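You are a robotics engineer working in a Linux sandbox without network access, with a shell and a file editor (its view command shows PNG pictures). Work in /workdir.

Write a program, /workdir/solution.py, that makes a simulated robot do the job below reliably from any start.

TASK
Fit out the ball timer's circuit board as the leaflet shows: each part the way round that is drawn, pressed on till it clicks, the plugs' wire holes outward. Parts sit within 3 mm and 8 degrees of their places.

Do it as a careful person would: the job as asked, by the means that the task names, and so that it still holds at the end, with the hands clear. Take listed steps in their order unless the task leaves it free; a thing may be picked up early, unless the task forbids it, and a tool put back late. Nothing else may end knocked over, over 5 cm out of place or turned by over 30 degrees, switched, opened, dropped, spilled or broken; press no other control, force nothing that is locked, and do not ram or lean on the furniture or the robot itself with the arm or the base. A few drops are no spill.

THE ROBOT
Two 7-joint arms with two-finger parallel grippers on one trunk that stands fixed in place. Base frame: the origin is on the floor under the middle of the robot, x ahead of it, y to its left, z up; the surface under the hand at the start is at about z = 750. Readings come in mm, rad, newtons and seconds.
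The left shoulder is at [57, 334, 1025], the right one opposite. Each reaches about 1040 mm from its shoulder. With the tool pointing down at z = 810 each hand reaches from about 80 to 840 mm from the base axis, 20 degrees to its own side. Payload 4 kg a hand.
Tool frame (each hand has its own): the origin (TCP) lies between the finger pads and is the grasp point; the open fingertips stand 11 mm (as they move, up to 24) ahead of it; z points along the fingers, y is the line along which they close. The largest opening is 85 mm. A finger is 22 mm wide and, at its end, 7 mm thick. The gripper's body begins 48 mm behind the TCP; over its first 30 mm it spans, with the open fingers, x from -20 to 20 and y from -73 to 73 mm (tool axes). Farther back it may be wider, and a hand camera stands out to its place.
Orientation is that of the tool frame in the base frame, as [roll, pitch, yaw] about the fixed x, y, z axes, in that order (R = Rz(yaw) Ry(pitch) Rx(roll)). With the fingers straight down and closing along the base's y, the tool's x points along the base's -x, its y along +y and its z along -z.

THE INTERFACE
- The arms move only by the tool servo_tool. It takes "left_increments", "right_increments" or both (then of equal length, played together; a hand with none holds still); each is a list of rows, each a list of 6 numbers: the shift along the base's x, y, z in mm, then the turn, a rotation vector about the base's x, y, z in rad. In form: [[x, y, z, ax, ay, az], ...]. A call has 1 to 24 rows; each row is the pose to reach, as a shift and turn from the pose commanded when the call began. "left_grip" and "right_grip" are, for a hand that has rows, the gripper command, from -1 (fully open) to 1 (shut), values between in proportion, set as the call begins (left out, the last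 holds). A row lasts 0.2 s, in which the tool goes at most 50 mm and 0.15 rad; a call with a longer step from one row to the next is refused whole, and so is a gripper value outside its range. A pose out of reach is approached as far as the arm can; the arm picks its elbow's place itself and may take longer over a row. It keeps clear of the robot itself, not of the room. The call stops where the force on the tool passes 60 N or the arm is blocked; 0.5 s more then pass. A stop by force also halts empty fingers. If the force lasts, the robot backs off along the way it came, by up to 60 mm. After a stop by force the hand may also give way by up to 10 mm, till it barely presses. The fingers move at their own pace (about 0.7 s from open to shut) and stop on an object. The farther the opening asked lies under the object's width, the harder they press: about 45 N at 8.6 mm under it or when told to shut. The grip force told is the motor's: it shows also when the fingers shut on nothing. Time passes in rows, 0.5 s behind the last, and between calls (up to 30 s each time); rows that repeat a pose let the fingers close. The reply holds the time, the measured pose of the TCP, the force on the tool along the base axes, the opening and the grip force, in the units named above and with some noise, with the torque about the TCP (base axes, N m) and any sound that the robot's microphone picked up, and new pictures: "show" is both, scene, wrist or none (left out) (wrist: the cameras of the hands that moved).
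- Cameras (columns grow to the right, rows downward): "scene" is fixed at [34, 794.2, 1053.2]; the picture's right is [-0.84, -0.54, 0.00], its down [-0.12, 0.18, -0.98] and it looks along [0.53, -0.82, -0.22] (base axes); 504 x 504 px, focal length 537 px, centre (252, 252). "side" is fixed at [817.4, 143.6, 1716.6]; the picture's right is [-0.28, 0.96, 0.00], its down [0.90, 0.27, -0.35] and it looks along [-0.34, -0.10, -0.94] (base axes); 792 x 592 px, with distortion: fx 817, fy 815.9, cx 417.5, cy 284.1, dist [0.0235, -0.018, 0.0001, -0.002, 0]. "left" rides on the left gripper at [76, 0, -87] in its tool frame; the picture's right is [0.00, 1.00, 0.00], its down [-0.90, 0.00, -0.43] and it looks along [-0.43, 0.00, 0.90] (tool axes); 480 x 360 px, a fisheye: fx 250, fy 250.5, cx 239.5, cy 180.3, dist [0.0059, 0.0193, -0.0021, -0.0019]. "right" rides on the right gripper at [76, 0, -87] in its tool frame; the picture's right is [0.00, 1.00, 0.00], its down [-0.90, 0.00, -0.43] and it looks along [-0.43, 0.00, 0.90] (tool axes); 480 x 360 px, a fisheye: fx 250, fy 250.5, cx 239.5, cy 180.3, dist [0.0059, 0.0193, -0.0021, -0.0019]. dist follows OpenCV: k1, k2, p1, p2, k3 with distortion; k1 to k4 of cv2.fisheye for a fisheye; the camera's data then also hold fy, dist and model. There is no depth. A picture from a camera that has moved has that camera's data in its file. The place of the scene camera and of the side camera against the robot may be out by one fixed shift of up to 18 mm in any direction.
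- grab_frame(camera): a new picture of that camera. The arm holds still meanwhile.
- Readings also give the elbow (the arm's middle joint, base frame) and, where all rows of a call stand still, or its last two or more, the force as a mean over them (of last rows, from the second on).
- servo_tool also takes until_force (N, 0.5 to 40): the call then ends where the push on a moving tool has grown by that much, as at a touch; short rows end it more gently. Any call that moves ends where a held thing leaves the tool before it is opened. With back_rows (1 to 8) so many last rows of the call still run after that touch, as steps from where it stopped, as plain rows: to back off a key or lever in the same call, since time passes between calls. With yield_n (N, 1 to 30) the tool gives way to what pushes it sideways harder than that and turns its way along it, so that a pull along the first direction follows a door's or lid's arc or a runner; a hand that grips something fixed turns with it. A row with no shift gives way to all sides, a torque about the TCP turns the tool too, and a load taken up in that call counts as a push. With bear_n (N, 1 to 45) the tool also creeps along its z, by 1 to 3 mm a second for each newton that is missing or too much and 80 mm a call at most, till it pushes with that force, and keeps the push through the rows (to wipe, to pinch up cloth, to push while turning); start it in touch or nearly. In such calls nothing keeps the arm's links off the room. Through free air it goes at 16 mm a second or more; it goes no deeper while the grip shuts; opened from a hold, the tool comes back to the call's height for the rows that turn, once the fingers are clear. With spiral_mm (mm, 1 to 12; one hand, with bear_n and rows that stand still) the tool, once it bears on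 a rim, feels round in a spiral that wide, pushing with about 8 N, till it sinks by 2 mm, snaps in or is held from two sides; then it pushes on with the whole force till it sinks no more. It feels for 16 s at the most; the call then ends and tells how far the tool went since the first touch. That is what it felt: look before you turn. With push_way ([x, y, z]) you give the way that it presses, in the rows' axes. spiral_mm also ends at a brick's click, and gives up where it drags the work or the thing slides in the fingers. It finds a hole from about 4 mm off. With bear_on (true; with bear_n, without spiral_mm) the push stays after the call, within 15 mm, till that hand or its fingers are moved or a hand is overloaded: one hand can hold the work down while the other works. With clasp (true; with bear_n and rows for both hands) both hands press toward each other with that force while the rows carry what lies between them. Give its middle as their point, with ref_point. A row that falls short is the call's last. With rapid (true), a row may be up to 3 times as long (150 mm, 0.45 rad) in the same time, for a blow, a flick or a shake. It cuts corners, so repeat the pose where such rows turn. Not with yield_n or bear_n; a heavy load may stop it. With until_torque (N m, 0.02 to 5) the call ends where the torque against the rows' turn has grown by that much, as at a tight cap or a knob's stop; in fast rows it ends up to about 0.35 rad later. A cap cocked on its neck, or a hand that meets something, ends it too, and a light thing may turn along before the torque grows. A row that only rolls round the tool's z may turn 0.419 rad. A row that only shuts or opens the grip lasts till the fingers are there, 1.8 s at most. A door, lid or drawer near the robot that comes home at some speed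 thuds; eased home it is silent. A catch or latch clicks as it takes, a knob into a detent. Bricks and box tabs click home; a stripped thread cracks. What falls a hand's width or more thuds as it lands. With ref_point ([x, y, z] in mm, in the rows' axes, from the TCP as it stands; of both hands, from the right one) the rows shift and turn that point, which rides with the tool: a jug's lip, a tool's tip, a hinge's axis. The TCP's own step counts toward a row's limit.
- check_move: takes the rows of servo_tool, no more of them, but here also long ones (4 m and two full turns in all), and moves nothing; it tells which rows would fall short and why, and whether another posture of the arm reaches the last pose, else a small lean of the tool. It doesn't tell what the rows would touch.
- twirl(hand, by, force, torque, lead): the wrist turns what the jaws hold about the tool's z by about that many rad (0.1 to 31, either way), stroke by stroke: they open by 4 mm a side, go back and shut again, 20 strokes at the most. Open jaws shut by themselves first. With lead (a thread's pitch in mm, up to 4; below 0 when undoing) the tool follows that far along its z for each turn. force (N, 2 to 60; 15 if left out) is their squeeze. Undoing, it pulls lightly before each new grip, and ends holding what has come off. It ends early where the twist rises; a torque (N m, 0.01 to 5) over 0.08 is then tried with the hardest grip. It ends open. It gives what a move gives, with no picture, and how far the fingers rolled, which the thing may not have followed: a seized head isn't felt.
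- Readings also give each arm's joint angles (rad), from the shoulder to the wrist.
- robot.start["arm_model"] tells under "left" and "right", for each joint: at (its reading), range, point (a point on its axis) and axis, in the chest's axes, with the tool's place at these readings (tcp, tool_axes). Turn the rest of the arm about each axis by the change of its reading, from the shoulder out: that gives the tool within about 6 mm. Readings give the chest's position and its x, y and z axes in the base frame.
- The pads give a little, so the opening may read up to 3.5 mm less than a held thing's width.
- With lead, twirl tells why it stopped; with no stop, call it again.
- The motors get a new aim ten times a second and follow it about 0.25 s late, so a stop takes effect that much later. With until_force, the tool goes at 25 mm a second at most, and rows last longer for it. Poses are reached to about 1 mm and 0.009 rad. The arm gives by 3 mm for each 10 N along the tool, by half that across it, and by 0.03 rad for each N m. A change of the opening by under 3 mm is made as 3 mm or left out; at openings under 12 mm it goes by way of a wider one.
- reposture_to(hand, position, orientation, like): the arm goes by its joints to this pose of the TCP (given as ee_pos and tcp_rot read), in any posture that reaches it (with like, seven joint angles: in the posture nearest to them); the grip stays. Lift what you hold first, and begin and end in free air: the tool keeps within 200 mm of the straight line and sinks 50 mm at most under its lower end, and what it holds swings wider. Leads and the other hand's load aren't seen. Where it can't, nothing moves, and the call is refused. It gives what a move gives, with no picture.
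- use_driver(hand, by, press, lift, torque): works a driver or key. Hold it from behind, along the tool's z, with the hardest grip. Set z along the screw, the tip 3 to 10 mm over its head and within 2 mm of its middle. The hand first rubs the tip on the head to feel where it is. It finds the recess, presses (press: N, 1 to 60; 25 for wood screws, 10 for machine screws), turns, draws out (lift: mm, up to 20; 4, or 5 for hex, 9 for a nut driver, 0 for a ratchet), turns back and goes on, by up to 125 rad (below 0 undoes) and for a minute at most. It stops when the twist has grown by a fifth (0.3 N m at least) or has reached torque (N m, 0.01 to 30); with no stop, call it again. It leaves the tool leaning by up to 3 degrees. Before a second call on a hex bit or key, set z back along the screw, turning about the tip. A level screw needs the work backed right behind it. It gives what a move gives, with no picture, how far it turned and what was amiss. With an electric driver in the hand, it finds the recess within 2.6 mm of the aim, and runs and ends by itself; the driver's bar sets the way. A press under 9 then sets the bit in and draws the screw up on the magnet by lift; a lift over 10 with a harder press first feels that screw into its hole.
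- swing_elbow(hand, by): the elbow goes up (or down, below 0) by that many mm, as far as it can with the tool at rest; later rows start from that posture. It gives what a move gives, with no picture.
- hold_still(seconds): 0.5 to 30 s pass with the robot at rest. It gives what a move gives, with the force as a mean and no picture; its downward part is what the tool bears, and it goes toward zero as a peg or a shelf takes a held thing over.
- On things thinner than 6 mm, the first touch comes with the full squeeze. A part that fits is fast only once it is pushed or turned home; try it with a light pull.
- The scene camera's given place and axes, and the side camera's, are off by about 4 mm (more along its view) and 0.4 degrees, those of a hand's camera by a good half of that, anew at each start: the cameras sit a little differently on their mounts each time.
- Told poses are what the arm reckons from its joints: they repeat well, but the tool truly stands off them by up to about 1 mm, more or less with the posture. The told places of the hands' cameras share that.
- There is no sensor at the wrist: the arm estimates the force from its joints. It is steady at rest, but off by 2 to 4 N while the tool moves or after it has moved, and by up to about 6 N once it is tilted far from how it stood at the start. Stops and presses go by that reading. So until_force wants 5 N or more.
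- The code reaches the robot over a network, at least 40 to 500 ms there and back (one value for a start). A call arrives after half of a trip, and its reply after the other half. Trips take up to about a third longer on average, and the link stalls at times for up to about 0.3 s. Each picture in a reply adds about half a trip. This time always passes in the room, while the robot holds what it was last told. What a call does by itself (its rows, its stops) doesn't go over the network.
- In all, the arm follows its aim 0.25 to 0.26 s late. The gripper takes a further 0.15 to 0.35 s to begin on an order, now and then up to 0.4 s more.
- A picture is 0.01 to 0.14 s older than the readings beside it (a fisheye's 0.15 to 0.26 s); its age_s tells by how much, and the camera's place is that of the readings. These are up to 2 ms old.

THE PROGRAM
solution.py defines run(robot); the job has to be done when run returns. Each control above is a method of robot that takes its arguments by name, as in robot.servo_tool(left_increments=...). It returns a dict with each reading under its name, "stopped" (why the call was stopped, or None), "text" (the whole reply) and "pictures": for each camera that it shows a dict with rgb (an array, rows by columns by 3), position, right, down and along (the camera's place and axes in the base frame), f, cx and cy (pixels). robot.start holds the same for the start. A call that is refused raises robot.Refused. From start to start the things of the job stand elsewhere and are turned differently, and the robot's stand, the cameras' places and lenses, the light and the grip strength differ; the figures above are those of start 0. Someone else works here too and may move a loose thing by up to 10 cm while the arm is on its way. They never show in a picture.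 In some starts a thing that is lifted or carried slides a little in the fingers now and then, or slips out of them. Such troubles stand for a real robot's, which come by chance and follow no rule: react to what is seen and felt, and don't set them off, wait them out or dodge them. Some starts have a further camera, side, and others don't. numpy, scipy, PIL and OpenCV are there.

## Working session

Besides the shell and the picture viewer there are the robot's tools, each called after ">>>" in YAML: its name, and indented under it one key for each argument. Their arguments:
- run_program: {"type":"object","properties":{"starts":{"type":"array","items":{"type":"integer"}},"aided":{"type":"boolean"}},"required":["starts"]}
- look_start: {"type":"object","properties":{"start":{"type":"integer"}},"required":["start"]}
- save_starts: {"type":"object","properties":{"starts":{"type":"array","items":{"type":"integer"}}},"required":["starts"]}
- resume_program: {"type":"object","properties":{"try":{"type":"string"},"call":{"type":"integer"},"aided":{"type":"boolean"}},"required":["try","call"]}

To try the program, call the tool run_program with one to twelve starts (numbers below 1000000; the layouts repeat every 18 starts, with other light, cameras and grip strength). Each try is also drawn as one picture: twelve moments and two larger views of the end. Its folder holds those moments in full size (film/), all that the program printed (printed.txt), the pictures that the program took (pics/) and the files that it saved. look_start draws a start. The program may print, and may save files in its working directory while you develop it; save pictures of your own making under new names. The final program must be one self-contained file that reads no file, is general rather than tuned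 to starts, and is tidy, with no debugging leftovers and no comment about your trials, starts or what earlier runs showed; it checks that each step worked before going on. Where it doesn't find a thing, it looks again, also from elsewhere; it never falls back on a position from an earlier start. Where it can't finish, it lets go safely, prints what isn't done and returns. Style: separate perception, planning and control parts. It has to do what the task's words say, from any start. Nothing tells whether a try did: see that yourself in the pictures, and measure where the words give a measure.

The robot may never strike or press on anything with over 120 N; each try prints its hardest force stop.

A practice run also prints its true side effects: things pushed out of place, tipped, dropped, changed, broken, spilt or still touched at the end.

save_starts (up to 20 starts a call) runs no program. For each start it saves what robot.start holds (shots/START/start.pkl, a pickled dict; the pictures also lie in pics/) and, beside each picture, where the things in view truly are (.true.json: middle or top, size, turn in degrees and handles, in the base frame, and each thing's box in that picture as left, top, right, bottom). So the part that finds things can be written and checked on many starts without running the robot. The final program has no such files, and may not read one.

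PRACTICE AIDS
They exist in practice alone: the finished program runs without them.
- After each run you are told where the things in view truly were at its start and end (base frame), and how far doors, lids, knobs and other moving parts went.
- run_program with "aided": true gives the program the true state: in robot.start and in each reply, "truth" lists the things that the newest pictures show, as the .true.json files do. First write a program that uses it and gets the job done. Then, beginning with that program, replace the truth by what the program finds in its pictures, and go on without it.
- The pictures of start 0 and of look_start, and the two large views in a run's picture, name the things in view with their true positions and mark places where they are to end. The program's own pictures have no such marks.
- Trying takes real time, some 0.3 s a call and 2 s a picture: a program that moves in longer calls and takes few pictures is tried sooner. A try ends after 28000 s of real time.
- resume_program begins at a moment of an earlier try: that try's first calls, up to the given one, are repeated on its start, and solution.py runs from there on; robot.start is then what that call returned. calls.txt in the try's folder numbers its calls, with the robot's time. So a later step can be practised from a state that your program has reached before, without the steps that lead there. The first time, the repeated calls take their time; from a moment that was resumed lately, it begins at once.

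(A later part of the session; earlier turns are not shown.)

```bash
cd /workdir/dev; cat job.py
```

```text
class Job:
    """Fits the parts one after the other, looking before each step and checking after it."""

    TRIES, SEARCHES, SURE, CLEAR, FAINT = 18, 3, 18.0, 0.3, 0.12

    def __init__(self, robot):
        link = Link(robot)
        self.arms = [Arm(link, "right"), Arm(link, "left")]
        self.bench, self.busy, self.parked = None, self.arms[0], []

    def go(self, arm, goal):
        """Takes an arm to a pose, with the other one out of its way."""
        for other in self.arms:
            if other is not arm:
                self.park(other)
        self.busy, self.parked = arm, [other for other in self.parked if other is not arm]
        return self.travel(arm, goal)

    def travel(self, arm, goal):
        if not self.bench:
            return arm.travel(goal, TABLE_HEIGHT + 170, [])
        return arm.travel(goal, self.bench.base.top, self.bench.grounds() + self.bench.obstacles())

    def park(self, arm):
        rest = Pose(aimed(0, 0), arm.model.shoulder + [270, 210 * arm.model.side, 35])
        if arm not in self.parked and self.travel(arm, rest):
            self.parked.append(arm)

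    def picture(self, arm):
        return self.bench.prepare(arm.picture())

    def nearer_arm(self, place):
        return self.busy if self.busy.model.side * place[1] > -100 else self.arms[int(place[1] > 0)]

    def look(self, arm, target, azimuth, slant):
        """A list with the close picture of a point from one side, or an empty one where the camera can't get there."""
        direction = turn(Z, azimuth) @ turn(Y, np.radians(slant)) @ Z
        tool = viewpoint(self.bench, arm.model, arm.joints, target, direction)
        return [self.picture(arm)] if tool and self.go(arm, tool) else []

    def look_twice(self, arm, target):
        return self.look(arm, target, QUARTER, 22) + self.look(arm, target, -QUARTER, 22)

    def locate_board(self):
        """Looks over the table from one place after another till the board shows; None where it doesn't."""
        for ahead, aside in itertools.product((560, 440, 660), (0, 1, -1)):
            arm = self.arms[aside > 0]
            if self.go(arm, camera_at([ahead, 250 * aside, TABLE_HEIGHT + 340], 40)):
                board, share = find_board(arm.picture(), TABLE_HEIGHT + MAT_OVER_TABLE + PCB_OVER_MAT)
                if share > 0.5:
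                    return board
        return None

    def survey(self, round_):
        """Pictures the whole mat from above, each round from other places, and takes the board's pose from them."""
        shots, (back, height) = [], ((-70, 275), (-100, 235), (-40, 235))[round_ % 3]
        for arm in sorted(self.arms, key=lambda arm: arm is not self.busy):
            for aside in (60, 190, 320)[::1 if arm is self.busy else -1]:
                place = self.bench.frame.apply([-arm.model.side * (aside + 30 * (round_ % 3)), back, height])
                if self.go(arm, camera_at(place, 25)):
                    shots.append((arm, self.picture(arm)))
        views = [view.correct(arm.mount.place) for arm, view in shots]
        if not self.bench.follow_board(views, 4):
            self.bench.board = self.locate_board() or self.bench.board
        return views

    def search(self, kind, round_):
        """Looks for a part that has gone missing, all over the mat and from close by on the board."""
        bench, views = self.bench, self.survey(round_)
        for x in (-50, 50):
            place = bench.board.apply([x, 0, 0])
            views += self.look_twice(self.nearer_arm(place), place)
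        bench.update(views, bench.PARTS_AREA, matches_on_board(bench, views, bench.PARTS_AREA, kind, self.FAINT))

    def inspect(self, part, mishap):
        """Looks at a part and its neighbours from close by, from more sides while in doubt; None if it isn't there.

        After a mishap it may lie any way up, and on the board."""
        bench, kind, place = self.bench, part.kind, part.pose.p
        arm, area = self.nearer_arm(place), bench.area_round(place, 65)
        bar = self.FAINT if part.quality < self.CLEAR and bench.on_board(place) else self.CLEAR
        views = self.look_twice(arm, place)
        bench.loose.remove(part)
        if not views:
            return None
        bench.update(views, area, matches_on_board(bench, views, area, kind, self.CLEAR) if mishap else ())
        near = [other for other in bench.candidates(kind) if np.linalg.norm((other.pose.p - place)[:2]) < 25]
        if not near and not bench.on_board(place):
            return None
        bench.loose = [other for other in bench.loose if other not in near[:1]]
        part = identify(kind, views, near[0].pose.p if near else place, bench)
        side = max(part.pose.R.T, key=lambda axis: np.hypot(axis[0], axis[1]))
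        for azimuth in np.arctan2(side[1], side[0]) + QUARTER * np.array([0, 2, 1, 3]):
            as_expected = not mishap and part.pose.R[2, 2] > 0.9
            if part.quality > bar and part.margin < self.SURE / (1 + as_expected):
                views += self.look(arm, part.pose.p, azimuth, 48)
                part = identify(kind, views, part.pose.p, bench)
        if part.quality < bar:
            return None
        bench.loose.append(part)
        return part

    def pick(self, arm, part, transfer):
        """Takes a part up after a last look at it; False, with the hand open and raised, where that fails."""
        grip, goal = transfer.grip, transfer.source @ transfer.grip.pose
        if not (self.go(arm, goal.shifted(Z * HOVER)) and still_there(part, self.picture(arm))):
            return False
        arm.open_to(transfer.opening)
        met = arm.touch_down(goal, 0)
        if met is None or met < 3:
            if met is not None:
                arm.lift(0.8)
            if not arm.grasp(grip.width, grip.pose.inverse().apply(part.kind.hull)):
                arm.open_to(transfer.opening)
        arm.lift(HOVER)
        return arm.load is not None

    def put_down(self, arm, part, target, grip):
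        """Sets a held part on the mat and lets go of it."""
        goal = target @ grip.pose
        if not self.go(arm, goal.shifted(Z * 25)):
            goal = Pose(arm.pose.R, np.r_[arm.pose.p[:2], goal.p[2]])
        arm.touch_down(goal, 8)
        arm.lift(0.5)
        self.let_go(arm, part, grip)

    def let_go(self, arm, part, grip):
        """Opens the fingers, draws them up and takes the part to lie under them."""
        held = arm.pose @ grip.pose.inverse()
        part.pose, part.quality = Pose(held.R, np.r_[held.p[:2], self.bench.floor(held.p) + 9]), 1.0
        arm.open_to(grip.width + 7)
        arm.lift(HOVER)

    def offer(self, arm, part, transfer):
        """Brings a held part over its socket, aims by a last look and pushes it on, at one place after another."""
        bench, grip = self.bench, transfer.grip
        on_board = bench.board.inverse() @ transfer.target @ grip.pose
        if not (self.go(arm, (bench.board @ on_board).shifted(Z * 25)) and arm.holds(grip.width)):
            return MISSED
        view, held = self.picture(arm), Part(part.kind, arm.pose @ grip.pose.inverse())
        if not bench.follow_board([view], 0.3, [block_of(held, 1)]):
            return MISSED
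        outcomes = (arm.push_on(aim) for aim in aims(bench.board @ on_board, slide_in_hand(held, view)))
        return next((outcome for outcome in outcomes if outcome != MISSED), MISSED)

    def handle(self, part, socket):
        """Makes a part's next move toward a socket; False after a mishap."""
        bench = self.bench
        handling = Handling(bench, [arm.model for arm in self.arms], self.busy.model, part, socket)
        transfer = handling.next_transfer()
        if not transfer:
            bench.loose.remove(part)
            return False
        arm = next(arm for arm in self.arms if arm.model is transfer.arm)
        try:
            if not self.pick(arm, part, transfer):
                if part.quality < self.CLEAR:
                    bench.loose.remove(part)
                return False
            if not transfer.seats:
                self.put_down(arm, part, transfer.target, transfer.grip)
                return True
            outcome = self.offer(arm, part, transfer)
            if outcome == MISSED:
                self.put_down(arm, part, handling.way_back(transfer), transfer.grip)
                bench.board = self.locate_board() or bench.board
                return False
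        except Dropped:
            outcome = MISSED
        self.let_go(arm, part, transfer.grip)
        if outcome == HOME or outcome == CAUGHT and arm.push_down(bench.seat(socket).apply(Z * part.kind.size / 2)):
            bench.loose.remove(part)
            bench.filled.append(socket)
        return socket in bench.filled

    def fit(self, socket):
        """Gets a part of the right kind on to a socket, by way of the mat where it has to be turned or handed over."""
        bench, searches, mishap = self.bench, 0, False
        for _ in range(self.TRIES):
            candidates = bench.candidates(socket.kind)
            if socket in bench.filled or not candidates and searches == self.SEARCHES:
                return
            if candidates:
                part = self.inspect(candidates[0], mishap)
                mishap |= not (part and self.handle(part, socket))
            else:
                searches, mishap = searches + 1, True
                self.search(socket.kind, searches)

    def fit_all(self):
        board = self.locate_board()
        if not board:
            return
        self.bench = bench = Bench(board)
        views = self.survey(0)
        bench.follow_board(self.look_twice(self.nearer_arm(board.p), board.p), 2)
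        bench.frame = bench.board
        bench.update(views, bench.PARTS_AREA)
        for socket in SOCKETS * 2:
            self.fit(socket)

    def withdraw(self):
        """Sets down what a hand still holds and takes both hands clear."""
        for arm in self.arms:
            try:
                if arm.load is not None:
                    arm.load = None
                    arm.touch_down(Pose(arm.pose.R, np.r_[arm.pose.p[:2], self.bench.table.top + 25]), 8)
                    arm.open_to(arm.gap + 9)
                    arm.lift(HOVER)
                self.park(arm)
            except arm.link.robot.Refused as refusal:
                print(f"The {arm.name} hand could not be taken clear: {refusal}")

    def report(self):
        missing = [socket for socket in SOCKETS if not self.bench or socket not in self.bench.filled]
        for socket in missing:
            print(f"Not done: the {socket.kind.name} at {socket.label}.")
        if not missing:
            print("All parts are fitted.")


def run(robot):
    job = Job(robot)
    try:
        job.fit_all()
    except robot.Refused as refusal:
        print(f"Stopped, as the robot refused a call: {refusal}")
    job.withdraw()
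    job.report()
```

```bash
cd /workdir/dev; cat plan.py
```

```text
HOVER, CARRY = 35.0, 80.0
LEANS = np.radians([-45, -40, -30, -20, -10, 0, 10, 20, 30, 40, 45, 50, 58])


@dataclass(frozen=True)
class Style:
    """How far off the pads' middle and how high a part may be held, by how little of it, and with what room to spare."""

    offset: int
    rises: tuple
    cover: float
    spares: tuple
    room: float


AMPLE = Style(offset=9, rises=(0, 3, 6), cover=0.15, spares=(16, 12, 8), room=0.5)
TIGHT = Style(offset=15, rises=(0, 3, 5, 7, 9, 11), cover=0.02, spares=(8, 4), room=-0.5)


@dataclass(frozen=True, eq=False)
class Grip:
    """Where the tool holds a part, in the part's frame."""

    pose: Pose
    width: float
    cost: float


@dataclass(frozen=True, eq=False)
class Transfer:
    """One pick and place: the part's pose before and after, and how it is held."""

    arm: ArmModel
    grip: Grip
    opening: float
    source: Pose
    target: Pose
    cost: float
    seats: bool = False


def underside(kind, rot):
    """The direction, in the part's frame, of the side that it lies on."""
    down = -rot[2]
    nearest = np.argmax(np.abs(down))
    return down if kind.round and nearest != 2 else np.eye(3)[nearest] * np.sign(down[nearest])


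def level(down, axis):
    """The orientation that has these two of a part's directions pointing down and along x."""
    return np.array([axis, cross(-down, axis), -down])


def symmetric_turns(kind):
    return [Pose(turn(Z, 2 * np.pi * k / kind.ways), 0 * Z) for k in range(kind.ways)]


def pad_cover(kind, tool, width):
    """The share of the part's gripping faces that lies well inside the pads."""
    x, _, z = tool.inverse().apply(kind.core).T
    beyond = np.c_[np.abs(x) - PAD_HALF, z - tip_reach(width)] + 4
    inside = 4 - np.linalg.norm(np.maximum(beyond, 0), axis=1) - np.minimum(beyond.max(axis=1), 0)
    return ramp(inside, -0.5, 2.5).mean()


def grips(kind, closings, downs, margins, style):
    """The grips along these closing axes that stay by a margin over each of these undersides, the best first."""
    found = []
    for closing, lean in itertools.product(closings, LEANS):
        along = turn(closing, lean) @ downs[0]
        rot = np.array([cross(closing, along), closing, along]).T
        leans = [np.arctan2(-rot[:, 0] @ down, along @ down) for down in downs]
        if not all(LEANS[0] - 0.02 < value < LEANS[-1] + 0.02 for value in leans):
            continue
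        span = kind.hull @ closing
        width, middle = round(np.ptp(span), 1), closing * (span.max() + span.min()) / 2
        awkward = 0.5 * np.abs(leans).max() ** 1.5 + 1.0 * (kind.round and abs(closing[2]) > 0.5)
        for offset, higher in itertools.product(range(-style.offset, style.offset + 1, 3), style.rises):
            fingers = finger_points(width) @ rot.T + offset * rot[:, 0]
            depth = min(((kind.hull @ down).max() - margin - (fingers @ down).max()) / (along @ down)
                        for down, margin in zip(downs, margins)) - higher
            tool = Pose(rot, middle + offset * rot[:, 0] + depth * along)
            cover = pad_cover(kind, tool, width)
            if cover > style.cover:
                found.append(Grip(tool, width, awkward - 1.2 * np.log(cover) + 0.01 * abs(offset) + 0.05 * higher))
    return sorted(found, key=lambda grip: grip.cost)


class Handling:
    """Plans a part's next move on its way to a socket, within the arms' reach and clear of everything else."""

    def __init__(self, bench, arms, busy, part, socket):
        self.bench, self.arms, self.busy, self.kind, self.socket = bench, arms, busy, part.kind, socket
        self.pose, self.grounds, self.blocks, self.style = part.pose, bench.grounds(), bench.obstacles(but=part), AMPLE
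        self.spots = self.free_spots([block_of(other) for other in bench.likely_parts() if other is not part])

    def next_transfer(self):
        direct = None if self.bench.on_board(self.pose.p) else self.onward(self.pose)
        if direct and direct.cost < (1.3 if direct.seats else 2.6):
            return direct
        detour = self.detour()
        if detour and (not direct or detour.cost + 0.3 < direct.cost):
            return detour
        return direct or self.rescue()

    def onward(self, pose):
        tilt = angle_between(pose.R[:, 2], Z)
        return self.to_socket(pose) if tilt < 0.1 else self.flip(pose) if tilt > np.pi / 4 else None

    def to_socket(self, pose):
        targets = [(0.0, self.bench.seat(self.socket) @ same) for same in symmetric_turns(self.kind)]
        plan = self.transfer(pose, self.closings(-Z), -Z, targets)
        return plan and replace(plan, seats=True)

    def flip(self, pose):
        """Turns a part on its side upright, or one that is upside down on to its side; it falls the last bit."""
        down, best = underside(self.kind, pose.R), None
        for landing in [-Z] if abs(down[2]) < 0.9 else self.closings(down):
            axis = unit(cross(down, landing))
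            tipping = np.arctan2(abs(cross(axis, landing)) @ self.kind.size, abs(landing) @ self.kind.size)
            for short, fall in itertools.product(tipping * np.array([0.4, 0.2, 0]), (5, 2.5, 0)):
                leaning = turn(axis, -short) @ landing
                targets = [(cost + 1.5 * short + 0.12 * fall, place.shifted(Z * fall))
                           for cost, place in self.on_mat(level(leaning, axis))]
                limit = best.cost if best else np.inf
                best = self.transfer(pose, [axis, -axis], leaning, targets, (1, 1 - fall), limit) or best
        return best

    def detour(self):
        """Sets the part down on the mat, the same side up, where and how it can best be taken on from."""
        down = underside(self.kind, self.pose.R)
        closings, targets = self.closings(down), []
        for cost, place in self.on_mat(level(down, closings[0])):
            if abs(down[2]) < 0.9:
                cost += 0.5 * angle_between(place.R[:, 2], -X)
            elif self.kind.ways == 1:
                cost += 0.2 * angle_between(place.R[:, 0], self.bench.board.R[:, 0])
            else:
                cost += 0.5 * angle_between(place.R @ closings[0], X)
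            targets.append((cost, place))
        targets.sort(key=lambda target: target[0])
        followed = ((cost, place, self.onward(place)) for cost, place in targets[:40])
        useful = ((0.3 * cost + plan.cost, place) for cost, place, plan in followed if plan)
        return self.transfer(self.pose, closings, down, list(itertools.islice(useful, 6)))

    def rescue(self):
        """Takes a part out of a tight place, by as little of it as the fingers can reach, to where there is room."""
        self.style, down = TIGHT, underside(self.kind, self.pose.R)
        closings = self.closings(down)
        if not self.kind.round:
            closings += [turn(down, angle) @ closing for closing in closings for angle in (-0.3, 0.3, 0.6, -0.6)]
        return self.transfer(self.pose, closings, down, self.on_mat(level(down, closings[0])))

    def way_back(self, transfer):
        """Where a part that is held for its socket can be set down instead."""
        places = sorted(self.on_mat(transfer.target.R), key=lambda place: place[0])
        places = [(cost + 0.2 * angle_between(pose.R[:, 0], transfer.target.R[:, 0]), pose) for cost, pose in places]
        return self.stance(transfer.arm, transfer.grip, sorted(places, key=lambda place: place[0]), [9], np.inf)[1] or transfer.source

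    def closings(self, down):
        """The part's directions that the fingers can close along while it lies on a side."""
        if abs(down[2]) == 1:
            return [Y] if self.kind.ways > 1 else [X, Y, -X, -Y]
        across = unit(cross(down, Z))
        return [across, -across, cross(down, across), -cross(down, across)]

    def free_spots(self, others):
        """Places on the mat with room round them, each with a cost by its distance from the socket."""
        places = self.bench.frame.apply(lattice(np.arange(-270, 271, 15), np.arange(-135, 30, 15), [-PCB_OVER_MAT]))
        room = distances(places + 5 * Z, others + [self.bench.base]) - self.kind.radius
        front = self.bench.seat(self.socket).p - 130 * self.bench.board.R[:, 1]
        costs = 0.02 * np.maximum(45 - room, 0) + 0.002 * np.linalg.norm(places - front, axis=1)
        chosen = []
        for k in np.argsort(costs):
            if room[k] > 15 and len(chosen) < 6 and all(np.linalg.norm(places[k] - spot) > 55 for _, spot in chosen):
                chosen.append((costs[k], places[k]))
        return chosen

    def on_mat(self, rot):
        """The (cost, pose) places on the mat for the part in an orientation, turned any way about the vertical."""
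        return [(cost, Pose(turn(Z, yaw) @ rot, spot + Z * self.kind.drop(rot)))
                for cost, spot in self.spots for yaw in np.radians(np.arange(0, 360, 30))]

    def transfer(self, pose, closings, landing, targets, margins=(2, 2), limit=np.inf):
        """The cheapest way to bring the part, to land with that side down, to one of some (cost, pose) places."""
        if not targets:
            return None
        down, best = underside(self.kind, pose.R), None
        sources = [(0.0, pose @ same) for same in symmetric_turns(self.kind)[:None if abs(down[2]) == 1 else 1]]
        targets = sorted(targets, key=lambda target: target[0])
        for grip, arm in itertools.product(grips(self.kind, closings, [down, landing], margins, self.style), self.arms):
            cost = grip.cost + 0.15 * (arm is not self.busy)
            taking, source, opening = self.stance(arm, grip, sources, self.style.spares, limit - cost - targets[0][0])
            if source:
                leaving, target, _ = self.stance(arm, grip, targets, [7], limit - cost - taking)
                if target:
                    limit = cost + taking + leaving
                    best = Transfer(arm, grip, opening, source, target, limit)
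        return best

    def stance(self, arm, grip, places, spares, limit):
        """The cheapest of some (cost, pose) places for the part in a grip, as (cost, pose, opening)."""
        best = (limit, None, None)
        for cost, pose in places:
            if cost >= best[0]:
                break
            tool = pose @ grip.pose
            cost += strain(arm, tool)
            for spare in spares if cost < best[0] else ():
                total = cost + self.crowding(tool, grip.width + spare) + 0.04 * (spares[0] - spare)
                if total < best[0]:
                    best = (total, pose, grip.width + spare)
        return best

    def crowding(self, tool, gap):
        """What it costs that the hand comes near things; infinite where it would touch them."""
        fingers, body = tool.apply(finger_points(gap)), tool.apply(body_points(gap))
        if clearance(fingers, self.grounds) < 0.5:
            return np.inf
        near = [block for block in self.blocks if block.distance(tool.p) < 260]
        free = min(clearance(fingers, near), clearance(body, near + self.grounds) - 3)
        return np.inf if free < self.style.room else 0.12 * max(5 - free, 0)


def strain(arm, tool):
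    """What it costs an arm to work at a pose and above it; infinite where it can't."""
    room = np.inf
    for rise in (0, CARRY):
        room = min(room, arm.solve(tool.shifted(Z * rise))[1])
        if room < 0.1:
            return np.inf
    return 0.8 * max(0.5 - room, 0)


def camera_at(place, degrees):
    """The tool pose, leaning away from the robot, that has its camera at a place."""
    rot = aimed(0, np.radians(degrees))
    return Pose(rot, place - rot @ CAMERA)


def viewpoint(bench, arm, joints, target, direction, distance=165.0):
    """A tool pose near the present posture whose camera sees the target from that direction, or None."""
    blocks, options = bench.grounds() + bench.obstacles(), []
    for heading, lean in itertools.product(np.radians(np.arange(0, 360, 30)), np.radians(np.arange(-30, 61, 15))):
        rot = aimed(heading, lean)
        x, y, z = -direction @ rot
        if z > 0 and -0.5 < x / z < 0.1 and abs(y / z) < 0.65:
            tool = Pose(rot, target + distance * direction - rot @ CAMERA)
            wanted, room = arm.solve(tool)
            if room > 0.1:
                options.append((0.2 * np.abs(wanted - joints).max() - min(room, 0.5) - 2 * SIGHT @ [x, y, z], tool))
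    for _, tool in sorted(options, key=lambda option: option[0]):
        if clearance(tool.apply(hand_points(OPEN)), blocks) > 12:
            return tool
    return None


def aims(goal, slide):
    """The tool poses at which a part may meet its pins, the likeliest first, where it seems to have slid in the fingers."""
    along = unit(cross(goal.R[:, 1], Z))
    seen = -slide @ along * (0.5 if np.linalg.norm(slide) < 1.5 else 1.0)
    offsets = np.array([[seen + 2.4 * (a + b % 2 / 2), 2.1 * b] for a in range(-4, 5) for b in (-1, 0, 1)])
    doubts = np.minimum(np.hypot(*((offsets - [seen, 0]) * [1, 1.5]).T), 1.5 + np.hypot(*(offsets * [1, 1.5]).T))
    return [goal.shifted(a * along + b * goal.R[:, 1]) for a, b in offsets[np.argsort(doubts, kind="stable")[:7]]]


def route(arm, joints, here, goal, points, height, blocks):
    """Poses that cross over to above the goal, at this height or as much higher as keeps the points of the hand clear.

    Also gives the posture wanted there; None where the goal is out of reach."""
    best = None
    for top in height + np.array([0, 10, 20, 35, 60, 90, 120, 150, 180]):
        start, end = (pose.shifted(Z * max(0, top - pose.p[2])) for pose in (here, goal))
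        wanted, _ = arm.solve(end)
        if wanted is None:
            break
        count = 2 + int(max(np.linalg.norm(end.p - start.p) / 45, np.linalg.norm(wanted - joints) / 0.11))
        steps = np.linspace(0, 1, count + 1)[1:-1]
        path = [Pose(arm.forward(joints + (wanted - joints) * k).R, start.p + (end.p - start.p) * k) for k in steps]
        best = [start, *path, end], wanted
        if clearance(np.vstack([pose.apply(points) for pose in path]), blocks) > 12:
            break
    return best
```

```bash
cd /workdir/dev; cat bench.py
```

```text
@dataclass(eq=False)
class Block:
    """A box, or a cylinder about its z."""

    pose: Pose
    half: np.ndarray
    round: bool = False

    @property
    def top(self):
        return self.pose.p[2] + self.half[2]

    def distance(self, points):
        local = np.abs((points - self.pose.p) @ self.pose.R)
        if self.round:
            local[..., 0], local[..., 1] = np.hypot(local[..., 0], local[..., 1]), 0
        beyond = local - self.half
        return np.linalg.norm(np.maximum(beyond, 0), axis=-1) + np.minimum(beyond.max(axis=-1), 0)


def block_of(part, margin=0.0):
    return Block(part.pose, part.kind.size / 2 + margin, part.kind.round)


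def slab(frame, x, y, top, size, rot=UPRIGHT):
    """A box with the middle of its top at a point of a frame."""
    return Block(frame @ Pose(rot, np.array([x, y, top]) - rot[:, 2] * size[2] / 2), np.array(size) / 2)


def distances(points, blocks):
    return np.min([block.distance(points) for block in blocks], axis=0)


def clearance(points, blocks):
    return distances(points, blocks).min() if blocks else np.inf


class Bench:
    """What is known of the work place: the mat, the board that may shift on it, the loose parts and the filled sockets."""

    PARTS_AREA = (-480, 480), (-188, 80)

    def __init__(self, board):
        self.frame, self.board, self.loose, self.filled = board, board, [], []

    def seat(self, socket):
        """The pose of a part that is home in its socket."""
        return self.board @ Pose(UPRIGHT, np.array([socket.x, socket.y, SEAT_HEIGHT + socket.kind.size[2] / 2]))

    @property
    def mat(self):
        return slab(self.frame, 0, MAT_OFFSET, -PCB_OVER_MAT, (*MAT_SIZE, 100))

    @property
    def base(self):
        return slab(self.board, 0, 0, 0, (*BASE_SIZE, 100))

    @property
    def table(self):
        return slab(self.frame, 0, 213, -PCB_OVER_MAT - MAT_OVER_TABLE, (2000, 800, 100))

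    def grounds(self):
        return [self.table, self.mat, self.base]

    def seated(self):
        return [block_of(Part(socket.kind, self.seat(socket))) for socket in self.filled]

    def fittings(self):
        """What stands on the board: the seated parts, and the feet and pins of the empty sockets."""
        return self.seated() + [slab(self.board, socket.x, socket.y, top, (*(share * socket.kind.size[:2]), top))
                                for socket in SOCKETS if socket not in self.filled
                                for share, top in ((0.95, SEAT_HEIGHT), (0.5, PIN_HEIGHT))]

    def faces(self, eye):
        """The (corners, paint) that the board and what is fixed on it show to an eye, the farthest first."""
        flat = [(raised(oblong(400, 120, 0, 138), -PCB_OVER_MAT), "any"), (raised(oblong(*BASE_SIZE), -PCB_OVER_MAT), "pale"),
                (raised(oblong(*BASE_SIZE), -8), "pale"), (raised(oblong(*PCB_SIZE), 0), "pcb")]
        flat = [(dashes(corners, 4)[:, :3], paint) for corners, paint in flat]
        flat += [(raised(socket.outline + [socket.x, socket.y], 0), "white") for socket in SOCKETS]
        flat += [(raised(socket.outline * 0.9 + [socket.x, socket.y], z), "black") for socket in SOCKETS for z in (0, SEAT_HEIGHT)]
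        flat += [(raised(socket.outline * 0.3 + [socket.x, socket.y], 6), "pins") for socket in SOCKETS]
        faces = [(self.board.apply(corners), paint) for corners, paint in flat]
        for socket in sorted(self.filled, key=lambda socket: -np.linalg.norm(self.seat(socket).p - eye)):
            seat = self.seat(socket)
            faces += [(seat.apply(corners), paint) for (corners, paint, _), normal in zip(socket.kind.faces, socket.kind.normals)
                      if (seat.inverse().apply(eye) - corners[0]) @ normal > 0]
        return faces

    def prepare(self, view):
        """Tells a picture what is known of its light and its background."""
        view.balance(self.mat_points())
        view.expect(self.faces(view.camera.p))
        return view

    def obstacles(self, but=None):
        """The blocks that a hand has to keep off, with the leaflet as a slope and what stands behind it as one box."""
        leaflet = slab(self.frame, 0, 283, 276, (2000, 722, 300), turn(X, np.arctan(1.5)))
        clutter = slab(self.frame, 0, 325, 100, (2000, 400, 200))
        loose = [block_of(part, 1.5) for part in self.likely_parts() if part is not but]
        return [leaflet, clutter] + self.fittings() + loose

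    def floor(self, point):
        """The height of the table, the mat or the board under a point."""
        under = np.r_[point[:2], self.table.top - 25]
        return max([block.top for block in self.grounds() if block.distance(under) < 0], default=self.table.top)

    def on_board(self, point):
        return self.floor(point) > self.mat.top

    def places(self, near, reach, drop):
        """Where, near a point, the middle of a part can be that reaches `drop` below its middle."""
        flat = grid(near * [1, 1, 0], reach, 0.5 if reach < 12 else 0.8)
        floors = {self.floor(point) for point in near + raised(circle(15), 0)}
        fittings = [block for block in self.fittings() if block.distance(np.r_[near[:2], self.base.top]) < reach + 12]
        floors |= {round(block.top) for block in fittings} | {self.base.top + 6 for _ in fittings}
        places = np.vstack([flat + Z * (floor + drop) for floor in floors])
        room = distances(places, self.grounds() + fittings)
        return places[room >= min(4, room.max())]

    def wanted(self, kind):
        return sum(socket.kind is kind and socket not in self.filled for socket in SOCKETS)

    def candidates(self, kind):
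        return sorted((part for part in self.loose if part.kind is kind), key=lambda part: -part.quality)

    def likely_parts(self):
        """The loose parts that are taken for real: the clear finds, and the best of each kind that is still wanted."""
        return [part for kind in KINDS for rank, part in enumerate(self.candidates(kind))
                if rank < self.wanted(kind) or part.quality > 0.45]

    def follow_board(self, views, rise, hiding=()):
        """Takes the board's pose from these pictures; False where they don't show it about where it was."""
        board, share = fit_board(self.board, views, self.seated() + list(hiding), rise)
        if share > 0.55:
            self.board = board
        return share > 0.55

    def update(self, views, area, fallen=()):
        """Replaces what is known of the loose parts beside the board, in an area, by what these pictures show.

        `fallen` holds the (match, kind) of parts that were found on the board."""
        def unseen(part):
            hidden = not any(view.sees(part.pose.p + raised(circle(8, corners=6), 0)).all() for view in views)
            return hidden or self.on_board(part.pose.p) or not self.within(part.pose.p, area, -4)

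        matches = sorted([*matches_by_colour(self, views, area), *fallen], key=lambda entry: entry[0], reverse=True)
        found = [Part(kind, match.pose, match.share) for match, kind in matches if self.within(match.pose.p, area)]
        self.loose = apart(found + [part for part in self.loose if unseen(part)])

    def within(self, point, area, margin=0.0):
        return all(low - margin < value < high + margin for value, (low, high) in zip(self.frame.inverse().apply(point), area))

    def area_round(self, point, reach):
        return [np.clip([value - reach, value + reach], *limits)
                for value, limits in zip(self.frame.inverse().apply(point), self.PARTS_AREA)]

    def mat_points(self):
        points = self.mat.pose.apply(lattice(np.linspace(-330, 330, 45), np.linspace(-118, 118, 18), [50]))
        return points[self.base.distance(points) > 15]


def plan_view(views, plane, xs, ys, pitch):
    """The colours on a plane, each place taken from the nearest picture that shows it, with the places."""
    columns, rows = np.meshgrid(np.arange(*xs, pitch), np.arange(*ys, pitch))
    points = plane.apply(np.dstack([columns, rows, 0 * rows]))
    light, nearest = np.ones(points.shape, np.float32), np.full(rows.shape, np.inf)
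    for view in views:
        pixels, distance = view.project(points), np.linalg.norm(points - view.camera.p, axis=-1)
        better = (sample(view.clear, pixels) > 0.99) & (distance < nearest)
        light[better], nearest[better] = (sample(view.rgb, pixels) / view.grey)[better], distance[better]
    return light, points


def find_board(view, height):
    """The board in a picture, as the green oblong whose lines fit best, with the share of these that fit."""
    plane = Pose(UPRIGHT, np.r_[view.camera.p[:2], height])
    light, points = plan_view([view], plane, (-400, 500), (-500, 500), 2.0)
    green = (light[..., 1] > 1.25 * light[..., 0]) & (light[..., 1] > 1.1 * light[..., 2])
    green = cv2.morphologyEx(green.astype(np.uint8), cv2.MORPH_CLOSE, np.ones((5, 5)))
    green = cv2.morphologyEx(green, cv2.MORPH_OPEN, np.ones((3, 3)))
    fits = [(plane, 0.0)]
    for contour in cv2.findContours(green, cv2.RETR_EXTERNAL, cv2.CHAIN_APPROX_NONE)[0]:
        corners = cv2.boxPoints(cv2.minAreaRect(points[contour[:, 0, 1], contour[:, 0, 0], :2].astype(np.float32)))
        sides = sorted([corners[1] - corners[0], corners[2] - corners[1]], key=np.linalg.norm, reverse=True)
        if np.abs(np.linalg.norm(sides, axis=1) / PCB_SIZE - 1).max() < 0.25:
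            for yaw in np.arctan2(*sides[0][::-1]) + np.array([0, np.pi]):
                guess = Pose(turn(Z, yaw), np.r_[corners.mean(axis=0), height])
                fits.append(fit_board(guess, [view], [], 8))
    return max(fits, key=lambda fit: fit[1])


def spots(image, points):
    """Where a map stands out over a part's size against every side, the clearest first."""
    smooth = cv2.GaussianBlur(image, (0, 0), 3.5)
    contrast = smooth - cv2.morphologyEx(smooth, cv2.MORPH_OPEN, cv2.getStructuringElement(cv2.MORPH_ELLIPSE, (31, 31)))
    ridges = [cv2.morphologyEx(smooth, cv2.MORPH_OPEN, np.ones(shape)) for shape in ((1, 61), (61, 1))]
    contrast = cv2.GaussianBlur(np.minimum(contrast, smooth - np.maximum(*ridges)), (0, 0), 2)
    peaks = (contrast >= cv2.dilate(contrast, np.ones((15, 15)))) & (contrast > 0.3)
    return points[peaks][np.argsort(-contrast[peaks])]


def match_spot(bench, views, kind, spot, reach):
    """The best way for a part to lie near a spot, by the two nearest pictures; None where none shows the spot."""
    seeing = [view for view in views if view.sees(spot + raised(circle(8, corners=6), 0)).all()]
    seeing.sort(key=lambda view: np.linalg.norm(view.camera.p - spot))
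    if not seeing:
        return None
    patches = [Patch(view, spot, kind, reach + 8) for view in seeing[:2]]
    on_board = bench.base.distance(spot) < 10
    peaks = resting_matches(patches[:1 + on_board], bench, reach, 3.5 / kind.radius, kind.rests[:3])
    return max(polish(patches, peak.pose.R, grid(peak.pose.p, 3 - 2 * on_board, 1, (X, Y, Z)), [Z], [3]) for peak in peaks[:3])


def matches_by_colour(bench, views, area):
    """The (match, kind) at each spot beside the board that has the colour of a part that is still wanted."""
    light, points = plan_view(views, bench.frame.shifted(-Z * 8), *np.add(area, (-30, 30)), 1.0)
    maps, _ = colour_maps(light, 1.0)
    beside_board = (bench.base.distance(points) > 4).astype(np.float32)
    for kind in filter(bench.wanted, KINDS):
        showing = np.max([maps[colour] for colour in kind.colours], axis=0) * beside_board
        for spot in [spot for spot in spots(showing, points) if bench.within(spot, area, 6)][:7]:
            match = match_spot(bench, views, kind, spot, kind.radius if kind.radius > 20 else 8)
            if match and match.share > 0.1:
                yield match, kind


def matches_on_board(bench, views, area, kind, bar):
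    """The (match, kind) of the places on the board, as far as they pass a bar, where a fallen part is likeliest to lie."""
    tiles = bench.board.apply(lattice(np.arange(-90, 91, 30), np.arange(-45, 46, 30), [9]))
    matches = [match_spot(bench, views, kind, tile, 16) for tile in tiles if bench.within(tile, area, 15)]
    matches = [match for match in matches if match and match.share > bar and bench.base.distance(match.pose.p - 40 * Z) < 4]
    return [(match, kind) for match in sorted(matches)[-4:]]


def apart(parts):
    """The parts that don't overlap one that is listed before them."""
    kept = []
    for part in parts:
        if all(block_of(other).distance(part.pose.p) > 4 for other in kept):
            kept.append(part)
    return kept
```

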